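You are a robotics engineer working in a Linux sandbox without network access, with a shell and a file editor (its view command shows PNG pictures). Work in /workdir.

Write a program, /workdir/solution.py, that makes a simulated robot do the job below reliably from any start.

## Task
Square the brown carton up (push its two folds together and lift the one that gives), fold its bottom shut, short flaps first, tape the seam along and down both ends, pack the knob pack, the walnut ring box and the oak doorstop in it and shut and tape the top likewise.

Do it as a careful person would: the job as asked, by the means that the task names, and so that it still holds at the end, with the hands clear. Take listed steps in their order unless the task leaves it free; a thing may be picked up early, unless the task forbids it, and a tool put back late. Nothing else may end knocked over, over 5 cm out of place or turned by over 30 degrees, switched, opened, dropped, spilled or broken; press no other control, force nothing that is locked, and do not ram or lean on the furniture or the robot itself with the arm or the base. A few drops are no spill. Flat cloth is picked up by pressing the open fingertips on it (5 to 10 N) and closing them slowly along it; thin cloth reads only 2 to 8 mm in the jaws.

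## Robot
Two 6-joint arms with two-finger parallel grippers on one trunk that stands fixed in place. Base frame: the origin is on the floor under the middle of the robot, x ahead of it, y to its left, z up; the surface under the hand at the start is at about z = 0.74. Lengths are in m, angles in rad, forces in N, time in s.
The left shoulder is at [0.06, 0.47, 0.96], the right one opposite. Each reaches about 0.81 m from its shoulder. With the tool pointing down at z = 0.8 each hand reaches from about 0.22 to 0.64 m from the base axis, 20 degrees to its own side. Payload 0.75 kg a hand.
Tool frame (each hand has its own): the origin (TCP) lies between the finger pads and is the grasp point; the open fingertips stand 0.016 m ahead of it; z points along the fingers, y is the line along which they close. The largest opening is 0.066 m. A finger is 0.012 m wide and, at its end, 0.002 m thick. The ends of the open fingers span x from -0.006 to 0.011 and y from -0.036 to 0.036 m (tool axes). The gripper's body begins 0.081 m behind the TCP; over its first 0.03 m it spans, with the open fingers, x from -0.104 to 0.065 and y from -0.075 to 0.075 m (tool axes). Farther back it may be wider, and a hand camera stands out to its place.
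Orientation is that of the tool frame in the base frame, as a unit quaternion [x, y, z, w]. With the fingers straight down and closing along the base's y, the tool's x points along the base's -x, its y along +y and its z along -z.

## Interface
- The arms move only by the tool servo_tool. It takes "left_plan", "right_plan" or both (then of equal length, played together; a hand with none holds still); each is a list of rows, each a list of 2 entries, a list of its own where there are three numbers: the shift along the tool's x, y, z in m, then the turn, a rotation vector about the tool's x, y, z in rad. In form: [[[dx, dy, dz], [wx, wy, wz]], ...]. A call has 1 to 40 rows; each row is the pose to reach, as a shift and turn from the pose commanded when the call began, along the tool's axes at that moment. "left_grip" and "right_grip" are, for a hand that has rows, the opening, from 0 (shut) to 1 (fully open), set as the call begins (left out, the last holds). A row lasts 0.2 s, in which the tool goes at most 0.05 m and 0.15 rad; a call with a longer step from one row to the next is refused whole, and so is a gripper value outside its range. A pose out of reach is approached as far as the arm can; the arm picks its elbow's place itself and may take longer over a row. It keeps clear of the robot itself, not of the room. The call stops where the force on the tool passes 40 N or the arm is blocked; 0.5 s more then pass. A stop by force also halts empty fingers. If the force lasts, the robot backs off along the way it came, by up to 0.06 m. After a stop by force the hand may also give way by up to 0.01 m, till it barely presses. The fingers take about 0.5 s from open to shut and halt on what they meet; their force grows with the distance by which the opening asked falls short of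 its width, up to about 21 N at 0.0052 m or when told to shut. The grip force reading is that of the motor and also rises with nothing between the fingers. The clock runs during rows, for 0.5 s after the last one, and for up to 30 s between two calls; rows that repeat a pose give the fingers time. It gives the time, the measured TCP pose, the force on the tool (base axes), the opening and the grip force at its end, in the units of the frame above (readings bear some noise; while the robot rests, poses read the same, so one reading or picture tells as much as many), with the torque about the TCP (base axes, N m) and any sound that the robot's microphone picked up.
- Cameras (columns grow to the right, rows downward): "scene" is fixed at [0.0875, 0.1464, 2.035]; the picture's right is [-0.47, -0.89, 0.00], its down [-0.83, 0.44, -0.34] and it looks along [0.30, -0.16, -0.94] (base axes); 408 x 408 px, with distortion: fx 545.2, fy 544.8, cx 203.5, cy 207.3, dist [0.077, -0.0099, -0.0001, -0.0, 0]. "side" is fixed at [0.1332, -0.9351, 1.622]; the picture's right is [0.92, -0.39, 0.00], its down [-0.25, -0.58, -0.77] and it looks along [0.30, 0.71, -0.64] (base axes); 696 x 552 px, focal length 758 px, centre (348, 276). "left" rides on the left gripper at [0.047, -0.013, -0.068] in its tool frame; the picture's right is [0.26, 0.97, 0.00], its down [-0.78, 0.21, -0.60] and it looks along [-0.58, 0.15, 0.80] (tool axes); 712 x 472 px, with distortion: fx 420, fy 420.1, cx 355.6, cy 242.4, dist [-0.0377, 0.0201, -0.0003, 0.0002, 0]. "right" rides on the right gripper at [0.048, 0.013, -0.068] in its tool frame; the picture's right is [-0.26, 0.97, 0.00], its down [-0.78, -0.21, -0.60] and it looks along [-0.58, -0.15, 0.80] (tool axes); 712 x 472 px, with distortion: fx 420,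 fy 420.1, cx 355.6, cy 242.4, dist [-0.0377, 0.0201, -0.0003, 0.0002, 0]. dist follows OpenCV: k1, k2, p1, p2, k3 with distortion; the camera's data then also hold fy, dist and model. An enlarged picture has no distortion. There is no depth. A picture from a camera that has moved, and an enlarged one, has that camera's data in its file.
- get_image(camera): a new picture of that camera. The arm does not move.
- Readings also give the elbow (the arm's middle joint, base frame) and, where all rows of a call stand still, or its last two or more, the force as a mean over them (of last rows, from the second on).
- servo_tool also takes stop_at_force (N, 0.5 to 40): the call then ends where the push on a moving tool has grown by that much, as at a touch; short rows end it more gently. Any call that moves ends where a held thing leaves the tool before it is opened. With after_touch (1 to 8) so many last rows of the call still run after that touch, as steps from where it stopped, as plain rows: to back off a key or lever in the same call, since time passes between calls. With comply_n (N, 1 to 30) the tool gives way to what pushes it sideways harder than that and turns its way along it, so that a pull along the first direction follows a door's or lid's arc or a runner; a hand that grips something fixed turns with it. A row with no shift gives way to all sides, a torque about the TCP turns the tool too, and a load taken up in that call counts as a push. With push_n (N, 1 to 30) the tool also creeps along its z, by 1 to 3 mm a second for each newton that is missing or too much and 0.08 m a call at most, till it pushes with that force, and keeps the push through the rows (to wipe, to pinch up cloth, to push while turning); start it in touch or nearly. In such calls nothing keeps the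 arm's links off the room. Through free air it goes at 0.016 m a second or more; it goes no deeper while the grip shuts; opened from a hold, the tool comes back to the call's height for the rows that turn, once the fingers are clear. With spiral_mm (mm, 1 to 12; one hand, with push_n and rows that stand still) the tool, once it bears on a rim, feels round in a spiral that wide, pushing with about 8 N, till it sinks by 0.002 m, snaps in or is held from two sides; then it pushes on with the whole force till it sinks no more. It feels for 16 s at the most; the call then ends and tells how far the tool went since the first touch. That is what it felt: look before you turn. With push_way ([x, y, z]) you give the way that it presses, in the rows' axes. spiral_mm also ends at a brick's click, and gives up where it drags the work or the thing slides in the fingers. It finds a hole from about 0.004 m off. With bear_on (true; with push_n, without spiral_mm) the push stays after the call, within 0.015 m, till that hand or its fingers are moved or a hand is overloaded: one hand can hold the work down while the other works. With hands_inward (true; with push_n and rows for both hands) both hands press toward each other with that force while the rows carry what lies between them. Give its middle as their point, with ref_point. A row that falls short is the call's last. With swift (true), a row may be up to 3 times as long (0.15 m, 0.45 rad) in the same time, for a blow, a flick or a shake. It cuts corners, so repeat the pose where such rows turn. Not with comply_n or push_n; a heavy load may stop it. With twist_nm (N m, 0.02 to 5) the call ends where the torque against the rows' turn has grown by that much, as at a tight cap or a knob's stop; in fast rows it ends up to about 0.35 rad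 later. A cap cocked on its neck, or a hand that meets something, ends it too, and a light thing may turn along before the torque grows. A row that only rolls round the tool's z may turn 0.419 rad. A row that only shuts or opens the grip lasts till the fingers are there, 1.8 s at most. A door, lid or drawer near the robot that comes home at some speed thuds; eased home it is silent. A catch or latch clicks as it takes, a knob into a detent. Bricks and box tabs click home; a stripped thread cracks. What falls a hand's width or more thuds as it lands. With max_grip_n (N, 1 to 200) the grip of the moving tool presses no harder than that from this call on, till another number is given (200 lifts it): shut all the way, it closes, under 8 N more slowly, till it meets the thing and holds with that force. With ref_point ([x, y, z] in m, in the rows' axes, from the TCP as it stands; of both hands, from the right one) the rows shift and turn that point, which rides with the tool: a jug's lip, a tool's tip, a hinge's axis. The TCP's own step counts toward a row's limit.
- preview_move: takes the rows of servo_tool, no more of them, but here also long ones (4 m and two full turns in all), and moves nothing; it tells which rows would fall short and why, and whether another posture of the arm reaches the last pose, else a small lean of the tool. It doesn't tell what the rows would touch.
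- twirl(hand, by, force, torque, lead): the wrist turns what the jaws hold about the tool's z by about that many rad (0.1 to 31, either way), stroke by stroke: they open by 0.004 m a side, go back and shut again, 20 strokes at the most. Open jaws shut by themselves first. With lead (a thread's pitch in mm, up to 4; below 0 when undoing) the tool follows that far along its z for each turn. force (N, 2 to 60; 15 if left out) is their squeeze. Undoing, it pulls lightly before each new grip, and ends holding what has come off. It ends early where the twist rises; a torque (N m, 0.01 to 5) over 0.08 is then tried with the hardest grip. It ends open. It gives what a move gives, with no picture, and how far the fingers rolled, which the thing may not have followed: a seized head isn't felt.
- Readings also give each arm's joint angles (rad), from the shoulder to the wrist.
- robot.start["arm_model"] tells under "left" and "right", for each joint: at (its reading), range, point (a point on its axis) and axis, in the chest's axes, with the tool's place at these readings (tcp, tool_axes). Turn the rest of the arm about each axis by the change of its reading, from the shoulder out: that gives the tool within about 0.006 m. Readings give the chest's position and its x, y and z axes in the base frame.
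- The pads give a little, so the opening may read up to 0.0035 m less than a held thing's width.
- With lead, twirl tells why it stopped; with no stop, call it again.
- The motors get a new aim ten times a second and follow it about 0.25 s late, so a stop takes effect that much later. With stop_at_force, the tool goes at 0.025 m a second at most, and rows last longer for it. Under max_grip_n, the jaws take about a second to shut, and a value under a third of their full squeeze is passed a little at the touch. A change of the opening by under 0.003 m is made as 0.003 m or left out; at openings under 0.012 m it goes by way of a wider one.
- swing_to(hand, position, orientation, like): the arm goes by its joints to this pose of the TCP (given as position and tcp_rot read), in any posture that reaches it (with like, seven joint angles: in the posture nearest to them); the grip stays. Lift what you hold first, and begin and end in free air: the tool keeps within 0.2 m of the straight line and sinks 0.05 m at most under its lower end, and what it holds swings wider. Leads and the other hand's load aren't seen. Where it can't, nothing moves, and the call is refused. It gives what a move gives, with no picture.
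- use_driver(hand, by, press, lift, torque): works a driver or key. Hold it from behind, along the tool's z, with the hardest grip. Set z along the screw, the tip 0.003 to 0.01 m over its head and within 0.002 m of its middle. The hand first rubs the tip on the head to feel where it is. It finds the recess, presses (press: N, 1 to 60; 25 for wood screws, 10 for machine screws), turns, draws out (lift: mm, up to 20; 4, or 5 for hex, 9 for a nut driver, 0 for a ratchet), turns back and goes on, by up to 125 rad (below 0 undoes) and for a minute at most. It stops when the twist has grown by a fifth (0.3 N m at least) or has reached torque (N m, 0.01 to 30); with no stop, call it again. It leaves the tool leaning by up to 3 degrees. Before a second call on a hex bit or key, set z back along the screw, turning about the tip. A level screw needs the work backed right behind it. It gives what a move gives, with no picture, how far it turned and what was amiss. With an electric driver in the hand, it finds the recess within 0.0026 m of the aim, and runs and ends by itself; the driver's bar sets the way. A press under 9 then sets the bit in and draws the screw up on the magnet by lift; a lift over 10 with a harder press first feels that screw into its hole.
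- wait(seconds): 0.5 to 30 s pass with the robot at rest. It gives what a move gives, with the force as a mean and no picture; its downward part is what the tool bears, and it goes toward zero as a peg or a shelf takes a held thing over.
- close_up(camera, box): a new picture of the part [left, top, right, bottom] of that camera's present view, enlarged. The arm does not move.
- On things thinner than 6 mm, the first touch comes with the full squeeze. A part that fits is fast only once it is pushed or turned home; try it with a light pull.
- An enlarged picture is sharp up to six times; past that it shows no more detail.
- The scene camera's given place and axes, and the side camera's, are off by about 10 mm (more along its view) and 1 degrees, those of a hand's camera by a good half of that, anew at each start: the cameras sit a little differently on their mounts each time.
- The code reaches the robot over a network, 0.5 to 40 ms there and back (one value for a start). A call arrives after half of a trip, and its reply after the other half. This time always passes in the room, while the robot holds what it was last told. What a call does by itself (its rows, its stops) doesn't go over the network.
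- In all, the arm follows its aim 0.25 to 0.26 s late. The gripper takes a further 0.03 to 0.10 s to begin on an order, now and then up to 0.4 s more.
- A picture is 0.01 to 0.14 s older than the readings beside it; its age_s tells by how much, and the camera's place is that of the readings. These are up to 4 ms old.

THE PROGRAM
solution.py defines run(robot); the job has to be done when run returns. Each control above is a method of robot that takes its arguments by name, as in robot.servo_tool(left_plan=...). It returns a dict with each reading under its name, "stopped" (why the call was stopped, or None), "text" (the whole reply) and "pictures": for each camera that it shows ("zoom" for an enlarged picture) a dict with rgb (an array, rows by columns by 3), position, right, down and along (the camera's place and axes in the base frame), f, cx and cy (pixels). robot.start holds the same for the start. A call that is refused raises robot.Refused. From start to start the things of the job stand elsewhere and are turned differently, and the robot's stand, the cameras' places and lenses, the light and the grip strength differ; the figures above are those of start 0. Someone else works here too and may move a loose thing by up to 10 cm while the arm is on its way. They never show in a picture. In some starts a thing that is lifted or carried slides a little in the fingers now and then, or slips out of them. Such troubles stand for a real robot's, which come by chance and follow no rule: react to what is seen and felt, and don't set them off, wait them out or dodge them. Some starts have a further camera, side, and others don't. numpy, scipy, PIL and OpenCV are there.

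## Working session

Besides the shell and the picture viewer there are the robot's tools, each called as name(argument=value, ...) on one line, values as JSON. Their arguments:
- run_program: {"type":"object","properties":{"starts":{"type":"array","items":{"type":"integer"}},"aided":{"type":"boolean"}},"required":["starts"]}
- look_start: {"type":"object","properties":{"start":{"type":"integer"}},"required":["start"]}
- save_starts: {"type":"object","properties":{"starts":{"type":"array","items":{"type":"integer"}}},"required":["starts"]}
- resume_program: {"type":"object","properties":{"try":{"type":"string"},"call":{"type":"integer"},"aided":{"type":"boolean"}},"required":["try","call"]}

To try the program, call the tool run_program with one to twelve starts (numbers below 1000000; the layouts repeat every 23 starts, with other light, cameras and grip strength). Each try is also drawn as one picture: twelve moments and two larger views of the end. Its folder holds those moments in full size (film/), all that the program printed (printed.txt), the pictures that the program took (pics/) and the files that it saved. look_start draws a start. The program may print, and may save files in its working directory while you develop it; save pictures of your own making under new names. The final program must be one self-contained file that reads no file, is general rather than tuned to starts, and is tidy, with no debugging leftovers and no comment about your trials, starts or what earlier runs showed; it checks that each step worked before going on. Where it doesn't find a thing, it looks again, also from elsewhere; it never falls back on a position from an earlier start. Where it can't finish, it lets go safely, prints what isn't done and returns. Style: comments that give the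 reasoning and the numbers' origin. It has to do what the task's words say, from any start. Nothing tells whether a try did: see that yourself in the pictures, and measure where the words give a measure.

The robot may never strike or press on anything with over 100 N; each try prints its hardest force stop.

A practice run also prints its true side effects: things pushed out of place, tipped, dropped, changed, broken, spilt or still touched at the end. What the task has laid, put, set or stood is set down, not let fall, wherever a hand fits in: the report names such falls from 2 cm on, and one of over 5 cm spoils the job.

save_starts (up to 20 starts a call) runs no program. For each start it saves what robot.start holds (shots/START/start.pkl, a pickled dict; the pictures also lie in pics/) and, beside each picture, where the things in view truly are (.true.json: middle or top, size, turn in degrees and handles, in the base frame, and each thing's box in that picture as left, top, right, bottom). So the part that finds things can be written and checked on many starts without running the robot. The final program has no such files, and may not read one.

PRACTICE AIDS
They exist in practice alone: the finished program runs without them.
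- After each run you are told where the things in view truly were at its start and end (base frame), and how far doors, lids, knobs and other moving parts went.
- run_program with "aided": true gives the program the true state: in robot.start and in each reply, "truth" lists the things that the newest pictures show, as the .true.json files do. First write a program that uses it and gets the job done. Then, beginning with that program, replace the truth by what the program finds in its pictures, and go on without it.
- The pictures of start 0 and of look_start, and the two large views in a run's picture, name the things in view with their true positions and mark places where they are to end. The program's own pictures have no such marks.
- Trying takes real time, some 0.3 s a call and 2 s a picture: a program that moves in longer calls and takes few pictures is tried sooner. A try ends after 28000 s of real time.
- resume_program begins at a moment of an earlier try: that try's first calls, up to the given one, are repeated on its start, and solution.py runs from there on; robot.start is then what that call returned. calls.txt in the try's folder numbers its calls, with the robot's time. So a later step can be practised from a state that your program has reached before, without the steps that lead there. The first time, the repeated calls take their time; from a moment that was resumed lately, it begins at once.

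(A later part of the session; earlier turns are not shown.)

View /workdir/dev/m.png

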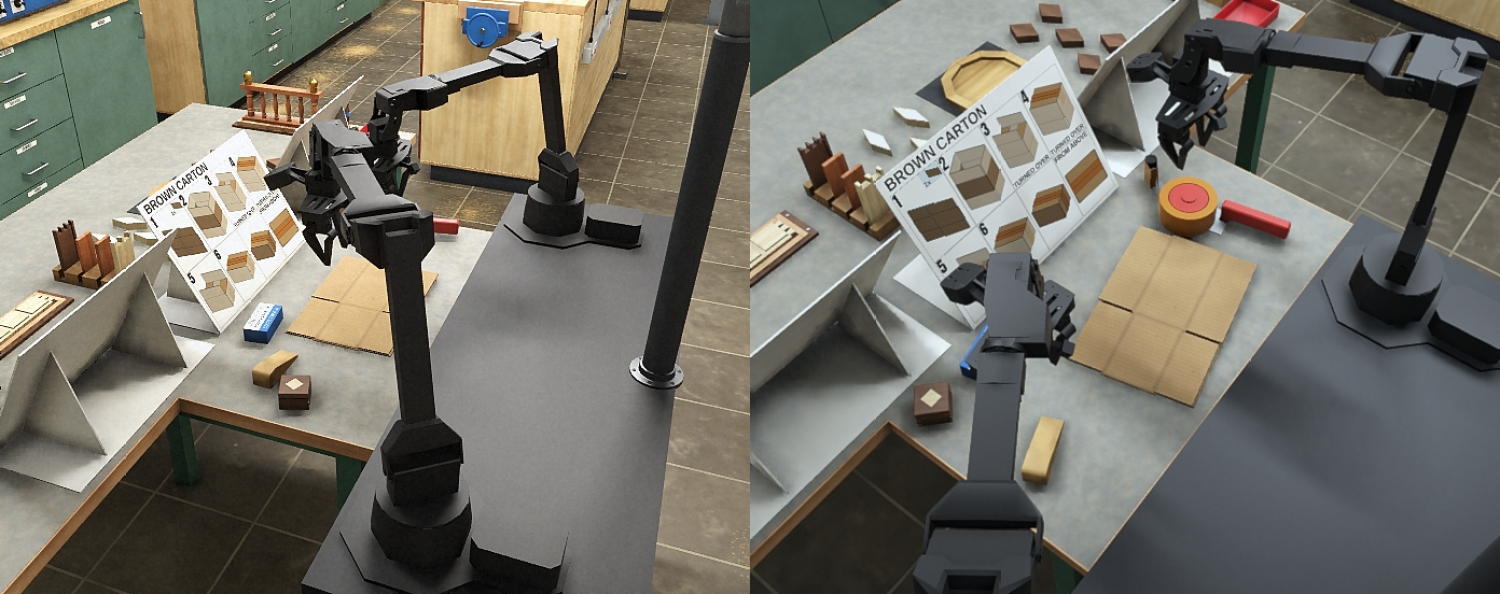

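```bash
cd /workdir && for f in e20 e23 e25 e26 e38 e39; do echo "#### $f"; cat dev/$f.py; done
```

```text
#### e20
START=13
def run(robot):
    b=Bot(robot,('023_start13',38))
    b.pic('side')
    C=A(0.385,-0.089,0.808); E=A(0.345,-0.06,0.853)
    def hands(C,phi,back=0,sp=0):
        out={}
        for h,s in(('left',1),('right',-1)):
            Q=Ry(phi); S=Rz(-s*sp); R=Q@S@Ry(rad(-62))@DOWN
            out[h]=(C+Q@(A(-0.048,s*0.096,0)+S@A(-0.038-back,0,0.004)),R)
        return out
    b.move(right=(b.cmd['right'][0]+A(0,-0.04,0.08),None))
    jmove(b,right=(A(0.25,-0.1,0.95),DOWN),rg=1); b.move(right=[(A(0.25,-0.1,0.875),None),(A(0.345,-0.1,0.875),None),(A(0.32,-0.1,0.96),None)],step=0.015); b.car()
    c=b.T('brown carton'); C=A(c['centre'][0],c['centre'][1]-0.007,0.808)
    UP={h:A(0,0,0,0,1.5,0) for h in b.cmd}
    jmove(b,**hands(C+A(0,0,0.17),0,0.03),lg_=0.6,rg=0.6,like=UP); print(joints(b.last,'left'),joints(b.last,'right'))
    b.move(**hands(C+A(0,0,0.07),0,0.06))
    b.goto(**hands(C+A(0,0,0.02),0,0.05),it=1); b.show('pre'); b.car()
    off={h:b.cmd[h][0]-hands(C+A(0,0,0.02),0,0.05)[h][0] for h in b.cmd}
    def mv(L,**k): return b.move(**{h:[(w[h][0]+off[h],w[h][1]) for w in L] for h in b.cmd},**k)
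    mv([hands(C,0)],step=0.015,hold=1); b.show('in'); b.car()
    mv([hands(C,0)],lg_=0,rg=0,hold=3); b.show('shut'); b.car(); b.pic('side')
    L=[]
    for p in range(0,91,5):
        f=p/90; c=C+(E-C)*f; c[2]=0.74+0.113*np.sin(rad(p))+0.068*np.cos(rad(p))+0.025
        L.append(hands(c,rad(p),0,rad(15)*f))
    mv(L,hold=1); b.show('turned'); b.car(); b.pic('side')
    mv([hands(E,rad(90),0,rad(15))],step=0.006,hold=1); b.show('down'); b.car()
    mv([hands(E,rad(90),0,0.05)],step=0.006,hold=1)
    mv([hands(E,rad(90),0,0.05)],lg_=0.5,rg=0.5,hold=2)
    b.move(**{h:(b.cmd[h][0]+A(0,s*0.0,0.05),Ry(rad(-28))@b.cmd[h][1]) for h,s in(('left',1),('right',-1))}); b.car()
    b.pic('side')
    b.save()
#### e23
START=13
def run(robot):
    b=Bot(robot,('033_start13',69))
    b.pic('side')
    C=A(0.341,-0.054,0.902)
    def hands(u,z,lean=25):
        out={}
        for h,s in(('left',1),('right',-1)):
            R=Rx(-s*rad(lean))@DOWN
            out[h]=(C+A(0,s*(0.097-u),z)-R[:,2]*0.016,R)
        return out
    off={h:b.cmd[h][0]-hands(0.038,0.06)[h][0]+A(0.002,0,0) for h in b.cmd}
    def mv(L,**k): return b.move(**{h:[(w[h][0]+off[h],w[h][1]) for w in L] for h in b.cmd},**k)
    mv([hands(0.034,-0.04)],step=0.012,hold=1); b.car('dn')
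    b.call('wait',seconds=25); b.car('25s')
    mv([hands(0.038,0.04)],step=0.012,hold=1); b.car('rel')
    mv([hands(0.034,-0.035),hands(0.022,-0.04,12)],step=0.008,hold=1); b.car('dn2'); b.show()
    mv([hands(0.012,-0.04,8)],step=0.008,hold=1); b.car('dn3'); b.show()
    b.pic('side')
    mv([hands(0.03,-0.03,15),hands(0.038,0.05)],step=0.012,hold=1); b.car('rel')
    b.save()
#### e25
START=13
def run(robot):
    b=Bot(robot,('037_start13',67))
    b.pic('side'); C,yaw=centre(b); C[2]=0.902; print(C,deg(yaw))
    b.move(left=(A(0.33,0.2,1.05),DOWN),right=(b.cmd['right'][0]+A(0,0,0.03),None),rg=0.6)
    E=A(0.39,-0.10,0.902)
    def pin(C,yaw,z): return (C+Rz(yaw)@A(-0.067,0,z),Rz(yaw-np.pi/2)@DOWN)
    T=Trk(b); T.settle({'right':pin(C,yaw,0.1)},1); T.go({'right':pin(C,yaw,0.04)},gain=0.8); T.go({'right':pin(C,yaw,0.04)},rg=0,hold=3); b.show('pinch'); b.car()
    T.go([{'right':pin(C+(E-C)*f,yaw+(np.pi/2-yaw)*f,0.042)} for f in np.linspace(0,1,16)[1:]],gain=0.8); b.car()
    T.go({'right':pin(E,np.pi/2,0.042)},rg=0.5,hold=2); T.zero(); T.go({'right':pin(E,np.pi/2,0.12)}); b.pic('side'); b.car()
    C,yaw=centre(b); C[2]=0.902; print(C,deg(yaw)); Y=Rz(yaw-np.pi/2)
    def hands(u,z,lean=45): return {h:tip(C+Y@A(0,s*(0.067-u),z),Y@lean_in(s,lean)) for h,s in SIDE.items()}
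    jmove(b,**hands(-0.04,0.11),like=UP,lg_=1,rg=1); print(joints(b.last,'left'),joints(b.last,'right'))
    T.settle(hands(-0.025,0.046),1); b.show('pre'); b.car()
    for A_ in ((0,10,20),(30,40),(50,60),(70,80),(90,)):
        T.go([hands(*arc(a,0.046,0.007)) for a in A_],gain=0.8,step=0.008); b.car(A_[-1])
    T.go(hands(0.046,0.002)); b.car('dn'); b.show(); print(T.bias)
    b.pic('side')
    b.save()
#### e26
START=13
def run(robot):
    b=Bot(robot,('038_start13',86))
    b.pic('side'); C,yaw=centre(b); C[2]=0.902; print(C,deg(yaw)); Y=Rz(yaw-np.pi/2)
    T=Trk(b); T.bias={'left':A(-0.012,-0.002,-0.006),'right':A(-0.006,0.002,-0.006)}
    def hand(h,u,z,lean=45,x=0): s=SIDE[h]; return {h:tip(C+Y@A(x,s*(0.067-u),z),Y@lean_in(s,lean))}
    T.go({**hand('right',0.032,0.002)},step=0.008); b.car()
    T.go([hand('left',0.05,0.018,55,-0.01),hand('left',0.08,0.018,58,-0.02)],step=0.008); b.car(); b.show('hop')
    T.go(hand('left',0.08,0.0,58,-0.02),step=0.008); b.car(); b.show('hop')
    T.go(hand('right',0.0,0.09)); b.car(); b.pic('left')
    g=b.T('red tape gun'); G=Rz(rad(10)); c0=A(0.434,-0.461,0.74)
    R=G@DOWN; g=c0+G@A(-0.094,-0.017,0.029)
    jmove(b,right=(g+A(0,0,0.2),R),like=UP,rg=0.8)
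    b.goto(right=(g+A(0,0,0.07),R),it=1); b.pic('scene')
    b.goto(right=(g,R),step=0.015,it=2); b.show('at',['right'])
    b.move(right=b.cmd['right'],rg=0,hold=4); b.show('grip',['right']); b.gun()
    p=b.cmd['right'][0]
    b.move(right=[(p+G@A(0.24*(1-np.cos(a)),0,0.24*np.sin(a)),R) for a in np.linspace(0.1,1.0,10)]+[(p+G@A(0.13,0,0.32),R)],step=0.02,hold=3); b.show('lift',['right']); b.gun()
    P=A(0.49,-0.33,0.88)
    b.move(right=gunpose(P,0,0),hold=1); b.gun('yaw'); b.show('',['right'])
    for lam in (30,60,72,60):
        b.move(right=gunpose(P,0,lam),hold=1); b.gun(lam); b.show('',['right'])
    b.pic('side'); b.pic('scene'); b.pic('right'); b.car()
    b.save()
#### e38
START=13
def run(robot):
    b=Bot(robot,('050_start13',110))
    C=A(0.3785,-0.0345,0.902); Y=Rz(rad(-32)); b.pic('scene')
    g=Gun(b); bias=A(0,0.003,0.024)
    def go(x,z,phi,free=(0,1,0),n=0,step=0.008,dz=None):
        P=A(x,0,z)
        for i in range(n+1):
            c=P+bias
            if dz is not None: c[2]=z+dz
            b.move(right=g.pose(C+Y@c,phi,Y),step=step,turn=0.06,hold=1); e=(P-Y.T@(g.now()-C))*A(*free)
            bias[:]=np.clip(bias+0.8*e,-0.03,0.03)
            if np.abs(e).max()<0.003: break
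        g.show('%.2f'%(A(*b.last['right_torque'])@Y[:,1]),C,Y)
    go(0.085,-0.012,-62)
    go(0.112,0.024,-50,(1,1,1),3); go(0.085,0.024,-35,(1,1,1),2)
    go(0.085,0.015,-30,dz=-0.011); 
    go(0.045,0.015,-15,(1,1,0),dz=-0.011); b.car(); b.zoomat('scene',C,0.3)
    L=Trk(b); L.go([fhand(C,Y,'left',0.08,0.025,58,0.01),fhand(C,Y,'left',0.018,0.025,50,0.0)],step=0.01); L.go(fhand(C,Y,'left',0.018,-0.015,50,0.0),step=0.008); b.car(); b.show('',['left'])
    go(-0.02,0.015,0,(1,1,0),dz=-0.011); go(-0.088,0.015,25,(1,1,0),dz=-0.011); b.car(); b.zoomat('scene',C,0.3)
    bias[2]=0.012
    go(-0.1,0.022,45,(1,1,1),1); go(-0.122,0.01,60,(1,1,1),1); go(-0.122,-0.018,68,(1,1,1),2); go(-0.085,-0.018,68); b.zoomat('side',C,0.4)
    go(-0.085,-0.05,68); b.car(); b.zoomat('side',C,0.4); b.zoomat('scene',C,0.3)
    go(-0.095,-0.05,50,(0,1,1)); go(-0.1,-0.05,35,(0,1,1));  b.zoomat('side',C,0.4); b.zoomat('scene',C,0.3)
    go(-0.1,-0.05,25); b.car()
    go(-0.15,-0.04,25);  b.zoomat('side',C,0.4); b.zoomat('scene',C,0.3)
    go(-0.15,0.06,10); go(-0.1,0.1,0); b.car()
    b.move(right=(A(0.42,-0.38,1.1),b.cmd['right'][1]),left=(b.cmd['left'][0]+A(0,0.25,0.2),None)); b.zoomat('side',C,0.3); b.zoomat('scene',C,0.3); b.car()
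    b.save()
#### e39
START=13
def run(robot):
    b=Bot(robot,('051_start13',128))
    C=A(0.3785,-0.0345,0.902); Y=Rz(rad(-32)); b.pic('scene')
    g=Gun(b); bias=A(-0.004,0.003,0.016)
    def go(x,z,phi,free=(0,1,0),n=0,step=0.008,dz=None):
        P=A(x,0,z)
        for i in range(n+1):
            c=P+bias
            if dz is not None: c[2]=z+dz
            b.move(right=g.pose(C+Y@c,phi,Y),step=step,turn=0.06,hold=1); e=(P-Y.T@(g.now()-C))*A(*free)
            bias[:]=np.clip(bias+0.8*e,-0.03,0.03)
            if np.abs(e).max()<0.003: break
        g.show('%.2f'%(A(*b.last['right_torque'])@Y[:,1]),C,Y)
    b.move(left=(b.cmd['left'][0]+Y@A(-0.008,0,-0.015),None),step=0.008,hold=1); b.show('',['left'])
    go(-0.075,-0.018,68); b.car()
    go(-0.075,-0.045,68); b.car(); b.zoomat('side',C+Y@A(-0.1,0,-0.03),0.2); b.zoomat('scene',C+Y@A(-0.1,0,-0.03),0.2)
    go(-0.095,-0.045,50,(0,1,1)); go(-0.1,-0.045,35,(0,1,1)); b.zoomat('side',C+Y@A(-0.1,0,-0.03),0.2)
    go(-0.1,-0.045,25); b.car(); b.zoomat('side',C+Y@A(-0.1,0,-0.03),0.2)
    go(-0.135,-0.045,25);  b.zoomat('side',C+Y@A(-0.1,0,-0.03),0.2)
    go(-0.145,-0.045,60); b.zoomat('side',C+Y@A(-0.1,0,-0.03),0.2); b.zoomat('scene',C+Y@A(-0.1,0,-0.03),0.2)
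    go(-0.15,0.06,10); go(-0.1,0.1,0); b.car()
    b.move(right=(A(0.42,-0.38,1.1),b.cmd['right'][1]),left=(b.cmd['left'][0]+A(0,0.25,0.2),None)); b.zoomat('scene',C+Y@A(-0.1,0,-0.03),0.2); b.car()
    b.save()
```

```bash
cd /workdir && for f in e42 e43 e44 e45; do echo "#### $f"; cat dev/$f.py; done; echo; sed -n '/^def lean_in/,$p' dev/kin.py | head -190
```

```text
#### e42
START=13
def run(robot):
    b=Bot(robot,('053_start13',154)); b.pic('scene')
    C,yaw=box(b); repose(b,C,yaw,A(0.38,-0.06,0),0,0.87)
    def H(C,yaw,z,d,be): return {h:sq(A(C[0],C[1],z),yaw,0,d,be,h,1) for h in SH}
    C,yaw=box(b); jmove(b,**H(C,yaw,0.95,0.12,0),like=UP,lg_=1,rg=1); b.pic('scene'); print(joints(b.last,'left'),joints(b.last,'right'))
    for be in (0,8,16,-8,-14):
        C,yaw=box(b); z=0.87
        T=Trk(b); T.go(H(C,yaw,z,0.095,be)); T.settle(H(C,yaw,z,0.085,be),1)
        T.go(H(C,yaw,z,0.054,be),step=0.008); b.car(be)
        T.go(H(C,yaw,z+0.035,0.054,be),step=0.012); b.car('up %.3f %.3f'%(b.pose('left')[0][2],b.pose('right')[0][2]))
        T.go(H(C,yaw,z-0.005,0.054,be),step=0.012); T.go(H(C,yaw,z,0.095,be))
    b.save()
#### e43
START=13
def run(robot):
    b=Bot(robot,('059_start13',161)); b.pic('scene')
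    C,yaw=box(b); C[2]=0.83; print(C,yaw)
    H=lambda z,th,d: rollhands(A(C[0],C[1],z),yaw,th,d)
    jmove(b,**H(0.95,90,0.11),like=NEG,lg_=0.35,rg=0.35); b.pic('scene'); print(joints(b.last,'left'),joints(b.last,'right'))
    T=Trk(b); T.go(H(0.85,90,0.09),gain=0.8); T.settle(H(0.828,90,0.082),1); b.show(); b.pic('side')
    T.go(H(0.828,90,0.054),step=0.006); b.show(); b.car('sq')
    for h in SH: T.bias[h][2]=0.006
    def path(a):
        c,s=np.cos(rad(a)),np.sin(rad(a))
        return H(0.752+0.099*abs(s)+max(0.088*c,-0.074*c),90-a,0.054)
    T.go(path(0),step=0.01); b.car()
    for k in range(4):
        r=T.go([path(a) for a in np.linspace(45*k,45*k+45,10)[1:]],step=0.015,turn=0.1); b.pic('side'); b.show(); b.car(k)
        if r['stopped']: b.save(); return
    T.go(H(0.815,-90,0.054),step=0.005); b.car(); b.show()
    T.go(H(0.82,-90,0.1),step=0.008); b.car()
    T.go(H(0.98,-90,0.17)); b.pic('side'); b.zoomat('scene',C,0.35); b.car()
    b.save()
#### e44
START=13
def run(robot):
    b=Bot(robot,('060_start13',183))
    P=A(0.3,0.0,1.15)
    for th,g in ((90,1),(0,1),(0,0.0)):
        b.move(left=(P,Ry(rad(th))@lean_in(1,90,-1)),lg_=g,hold=2); b.zoomat('scene',P+A(0,0.09,0),0.32); print(b.pose('left'))
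    b.save()
#### e45
START=13
def run(robot):
    b=Bot(robot,('053_start13',154)); b.pic('side')
    r=ipick(b,'walnut ring box'); iplace(b,'walnut ring box',r,(0.52,0.23),0)
    r=ipick(b,'oak doorstop',0.033); iplace(b,'oak doorstop',r,(0.53,0.13),0)
    b.move(left=(A(0.35,0.25,1.0),DOWN)); b.pic('scene')
    C,yaw=box(b); repose2(b,C,yaw,A(0.37,-0.02,0),-np.pi/2,0.878); b.pic('scene')
    C=A(0.37,-0.02,0.83); C=A(*centre(b)[0]); print(C)
    H=lambda z,th,d: rollhands(A(C[0],C[1],z),0,th,d+0.03)
    jmove(b,**H(0.95,90,0.11),like=NEG,lg_=0.35,rg=0.35); print(joints(b.last,'left'),joints(b.last,'right'))
    T=Trk(b); T.go(H(0.85,90,0.09),gain=0.8); T.settle(H(0.828,90,0.082),1); b.show(); b.pic('side')
    T.go(H(0.828,90,0.054),step=0.006); b.show(); b.car('sq')
    for h in SH: T.bias[h][2]=0.006
    def path(a):
        c,s=np.cos(rad(a)),np.sin(rad(a))
        return H(max(0.832,0.752+0.069*abs(s)+max(0.088*c,-0.074*c)),90-a,0.054)
    T.go(path(0),step=0.01); b.car()
    for k in range(4):
        r=T.go([path(a) for a in np.linspace(45*k,45*k+45,10)[1:]],step=0.015,turn=0.1); b.car(k)
        if r['stopped']: b.save(); return
    T.go(H(0.815,-90,0.054),step=0.005); b.car(); b.show()
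    T.go(H(0.82,-90,0.1),step=0.008); b.car()
    T.go(H(0.98,-90,0.14)); b.pic('side'); b.car()
    b.save()

def lean_in(s,l,flip=1): return frame([0,-s*np.sin(rad(l)),-np.cos(rad(l))],[-s*flip,0,0])
def gunpose(P,phi,lam=60,Y=np.eye(3),sw=None):
    "tool pose for the roller centre at P, gun leaning phi toward travel (-x of Y), tool leaning lam toward -y"
    G=Y@Ry(-rad(phi))
    return (P+G@A(0.033,0,0.235),G@Rx(rad(lam))@Rz(-np.pi/2)@DOWN)
def gunframe(b):
    t=b.T('red tape gun'); p,R=b.pose('right'); c=A(*t['centre']); d=c-A(*t['handles'][0])
    gy=R[:,1]; gx=unit(d-gy*(d@gy)); G=np.column_stack([gx,gy,np.cross(gx,gy)])
    return c+G@A(0.141,-0.05,0),G
G0=np.column_stack([[0,0,-1],[1,0,0],[0,-1,0]]).astype(float)
class Gun:
    def __init__(s,b): s.b=b; s.fit()
    def fit(s):
        P,G=gunframe(s.b); p,R=s.b.pose('right'); s.off=G.T@(p-P); s.rel=G.T@R
    def pose(s,P,phi,Y=np.eye(3)):
        G=Y@Ry(-rad(phi))@G0; return (P+G@s.off,G@s.rel)
    def now(s):
        p,R=s.b.pose('right'); G=R@s.rel.T; return p-G@s.off
    def show(s,tag,C,Y):
        P,G=gunframe(s.b); G=Y.T@G; q,Q=s.b.cmd['right']; Pc=q-Q@s.rel.T@s.off
        print(s.b.n,tag,'roller',np.round(Y.T@(P-C)*1e3),'read',np.round(Y.T@(s.now()-C)*1e3),'cmd',np.round(Y.T@(Pc-C)*1e3),'phi %.0f side %.0f'%(deg(np.arctan2(G[0,0],-G[2,0])),deg(np.arcsin(G[1,0]))),'w',s.b.last['right_grip_width'],s.b.last.get('sound',''))
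def turn(b,E,to):
    C,yaw=centre(b); C[2]=E[2]
    def pin(C,yaw,z): return (C+Rz(yaw)@A(-0.067,0,z),Rz(yaw-np.pi/2)@DOWN)
    T=Trk(b); T.settle({'right':pin(C,yaw,0.1)},1,rg=0.6); T.go({'right':pin(C,yaw,0.04)},gain=0.8); T.go({'right':pin(C,yaw,0.04)},rg=0,hold=3)
    T.go([{'right':pin(C+(E-C)*f,yaw+(to-yaw)*f,0.042)} for f in np.linspace(0,1,16)[1:]],gain=0.8)
    T.go({'right':pin(E,to,0.042)},rg=0.5,hold=2); T.zero(); T.go({'right':pin(E,to,0.12)}); b.car('turned')
def fhand(C,Y,h,u,z,lean=45,x=0): s=SIDE[h]; return {h:tip(C+Y@A(x,s*(0.067-u),z),Y@lean_in(s,lean))}
def long_flaps(b,C,Y):
    T=Trk(b)
    def hands(u,z): return {**fhand(C,Y,'left',u,z),**fhand(C,Y,'right',u,z)}
    jmove(b,**hands(-0.04,0.11),like=UP,lg_=1,rg=1); print(joints(b.last,'left'),joints(b.last,'right'))
    T.settle(hands(-0.025,0.046),1)
    for A_ in ((0,10,20),(30,40),(50,60),(70,80),(90,)):
        T.go([hands(*arc(a,0.046,0.007)) for a in A_],gain=0.8,step=0.008)
    T.go(hands(0.046,0.002)); b.car('dn'); print(joints(b.last,'left'),joints(b.last,'right'))
    for h in SH: T.bias[h]*=0.6
    T.go(fhand(C,Y,'right',0.032,0.002),step=0.008)
    T.go([fhand(C,Y,'left',0.05,0.018,55),fhand(C,Y,'left',0.08,0.018,58,0.01)],step=0.008)
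    T.go(fhand(C,Y,'left',0.08,-0.012,58,0.01),step=0.008)
    T.go(fhand(C,Y,'right',0.0,0.09)); b.car('held'); b.show()
def pick_gun(b,c0,yaw,at=-0.094):
    G=Rz(yaw); R=G@DOWN; g=c0+G@A(at,-0.017,0.029)
    jmove(b,right=(g+A(0,0,0.2),R),like=UP,rg=0.8)
    b.goto(right=(g+A(0,0,0.07),R),it=1); b.pic('scene')
    b.goto(right=(g,R),step=0.015,it=2)
    b.move(right=b.cmd['right'],rg=0,hold=4); p=b.cmd['right'][0]
    b.move(right=[(p+G@A(0.24*(1-np.cos(a)),0,0.24*np.sin(a)),R) for a in np.linspace(0.1,1.0,10)]+[(p+G@A(0.13,0,0.32),R)],step=0.02,hold=3); b.gun()
def gunframe(b):
    t=b.T('red tape gun'); p,R=b.pose('right'); c=A(*t['centre']); d=c-A(*t['handles'][0])
    gz=unit(np.cross(d,R[:,1])); gx=rv(-gz*np.arctan2(17,94))@unit(d); G=np.column_stack([gx,np.cross(gz,gx),gz])
    return c+G@A(0.141,-0.05,0),G
def gunframe(b):
    t=b.T('red tape gun'); p,R=b.pose('right'); c=A(*t['centre']); d=c-A(*t['handles'][0])
    gz=unit(np.cross(d,-R[:,1])); gx=rv(-gz*np.arctan2(17,94))@unit(d); G=np.column_stack([gx,np.cross(gz,gx),gz])
    return c+G@A(0.141,-0.05,0),G
def pick_gun(b,c0,yaw,at=-0.046):
    G=Rz(yaw); R=G@Rz(np.pi)@DOWN; g=c0+G@A(at,-0.017,0.036)
    jmove(b,right=(g+A(0,0,0.2),R),like=UP,rg=0.7)
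    b.goto(right=(g+A(0,0,0.07),R),it=1); b.pic('scene')
    b.goto(right=(g,R),step=0.015,it=2)
    b.move(right=b.cmd['right'],rg=0,hold=4); p=b.cmd['right'][0]; b.show('grip',['right']); b.gun()
    b.move(right=[(p+G@A(0.2*(1-np.cos(a)),0,0.2*np.sin(a)),R) for a in np.linspace(0.1,0.8,8)]+[(p+G@A(0.06,0,0.27),R)],step=0.02,hold=3); b.show('lift',['right']); b.gun()
def sq(C,yaw,th,d,beta,h):
    s=SIDE[h]; B=Rz(yaw)@Ry(rad(th))
    return tip(C+B@A(0,s*d,0),B@lean_in(s,90-beta))
def put_gun(b,c0,yaw,at=-0.046,rho=0.6):
    G=Rz(yaw); R=G@Rz(np.pi)@DOWN; g=c0+G@A(at,-0.017,0.036)
    jmove(b,right=(g+G@A(0.05,0,0.25),R),like=UP)
    b.move(right=[(g+G@A(0.2*(1-np.cos(a)),0,0.2*np.sin(a)+0.004),R) for a in np.linspace(rho+0.1,0,8)],step=0.015,hold=2); b.gun('down'); b.show('',['right'])
    b.move(right=b.cmd['right'],rg=0.7,hold=2); b.move(right=(g+A(0,0,0.2),R)); b.gun('left')
def sq(C,yaw,th,d,beta,h,flip=1):
    s=SIDE[h]; B=Rz(yaw)@Ry(rad(th))
    return tip(C+B@A(0,s*d,0),B@lean_in(s,90-beta,flip))
def box(b):
    "centre and seam yaw of the squared carton, from the truth of whatever walls show"
    for n,d in(('',(0,0.067)),(' back wall',(0,-0.067)),(' left wall',(0.097,0)),(' right wall',(-0.097,0))):
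        t=b.T('brown carton'+n)
        if t and n=='': return A(*t['centre'])+Rz(rad(t['yaw']))@A(*d,0)*(1 if b.T('brown carton inside') is None or (A(*b.T('brown carton inside')['centre'])-A(*t['centre']))@Rz(rad(t['yaw']))[:,1]>0 else -1),rad(t['yaw'])
def box(b):
    t=b.T('brown carton'); k=b.T('brown carton back wall'); c=A(*t['centre'])
    if k: d=A(*k['centre'])-c; c=c+d/2
    yaw=(rad(t['yaw'])+np.pi*0.75)%np.pi-np.pi*0.75
    if not k: c=c+Rz(yaw)@A(0,0.067,0)*np.sign((A(*b.T('brown carton left wall')['centre'])-c)@Rz(yaw)[:,1])
    return c,yaw
def repose(b,C,yaw,E,to,z,lean=40):
    def H(C,yaw,d,z):
        Y=Rz(yaw); c=A(C[0],C[1],z)
        return {'left':tip(c+Y@A(0,d,0),Y@lean_in(1,lean)),'right':tip(c+Y@A(0,-d,0),Rz(rad(10))@lean_in(-1,lean))}
    jmove(b,**H(C,yaw,0.1,z+0.09),like=UP,lg_=1,rg=0)
    T=Trk(b); T.settle(H(C,yaw,0.088,z),1); T.go(H(C,yaw,0.066,z),step=0.008); b.car('sq')
    T.go([H(C+(E-C)*f,yaw+(to-yaw)*f,0.066,z) for f in np.linspace(0,1,9)[1:]],step=0.01); b.car('turned')
    T.go([H(E,to,0.095,z),H(E,to,0.12,z+0.09)])
NEG={h:A(0,0,0,0,-1,0) for h in SH}
def rollhands(C,yaw,th,d,err=(0,0)):
    "end-on squeeze; th=0: big camera up"
    return {h:tip(C+Rz(yaw)@A(0,s*d,0),Rz(yaw)@Rx(-s*rad(err[0]))@Rz(s*rad(err[1]))@Ry(rad(th))@lean_in(s,90,-1)) for h,s in SIDE.items()}
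ITEM={'knob pack':(0.032,0.010),'walnut ring box':(0.038,0.010),'oak doorstop':(0.027,0.012)}
def itool(yaw,al=15): return Rz(yaw)@Ry(-rad(al))@DOWN
def ipick(b,name,off=0,al=15):
    t=b.T(name); c=A(*t['centre']); y=rad(t['yaw']); per=np.pi/2 if 'ring' in name else np.pi
    ty=(y+rad(-45)+per/2)%per-per/2+rad(45) if per>2 else (y+per/2)%per-per/2
    g=c+Rz(y if 'oak' in name else ty)@A(off,0,0); g[2]=0.74+ITEM[name][0]-ITEM[name][1]; R=itool(ty,al)
    jmove(b,left=tip(g+A(0,0,0.12),R),like=UP,lg_=1)
    T=Trk(b); T.settle({'left':tip(g+A(0,0,0.035),R)},1); T.settle({'left':tip(g,R)},1,step=0.012)
    b.move(left=b.cmd['left'],lg_=0,hold=3); p,R=b.pose('left'); rel=R.T@(A(*b.T(name)['centre'])-p)
    T.go({'left':tip(g+A(0,0,0.08),R)}); print(name,'rel',rel,b.T(name),b.last['left_grip_width'],b.last['left_wrist_force'])
    return rel
def iplace(b,name,rel,c,yaw,al=15):
    R=itool(yaw,al); p=A(c[0],c[1],b.T(name)['size'][2]/2+0.74)-R@rel
    T=Trk(b); T.settle({'left':(p+A(0,0,0.06),R)},1); T.settle({'left':(p+A(0,0,0.001),R)},1,step=0.012)
    b.move(left=b.cmd['left'],lg_=1,hold=2); T.go({'left':(p+A(0,0,0.1),R)}); print(b.T(name))
def repose2(b,C,yaw,E,to,z):
    def H(C,yaw,d,z):
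        Y=Rz(yaw+np.pi/2); c=A(C[0],C[1],z)
        return {'left':tip(c+Y@A(0,d,0),Y@lean_in(1,30)),'right':tip(c+Y@A(0,-d,0),Rz((yaw+np.pi/2)*0.3)@lean_in(-1,35))}
    jmove(b,**H(C,yaw,0.12,z+0.07),like=UP,lg_=1,rg=0)
    T=Trk(b); T.settle(H(C,yaw,0.12,z),1); T.go(H(C,yaw,0.096,z),step=0.008); b.car('sq')
    T.go([H(C+(E-C)*f,yaw+(to-yaw)*f,0.096,z) for f in np.linspace(0,1,11)[1:]],step=0.01); b.car('turned')
    T.go([H(E,to,0.125,z),H(E,to,0.15,z+0.09)])
```

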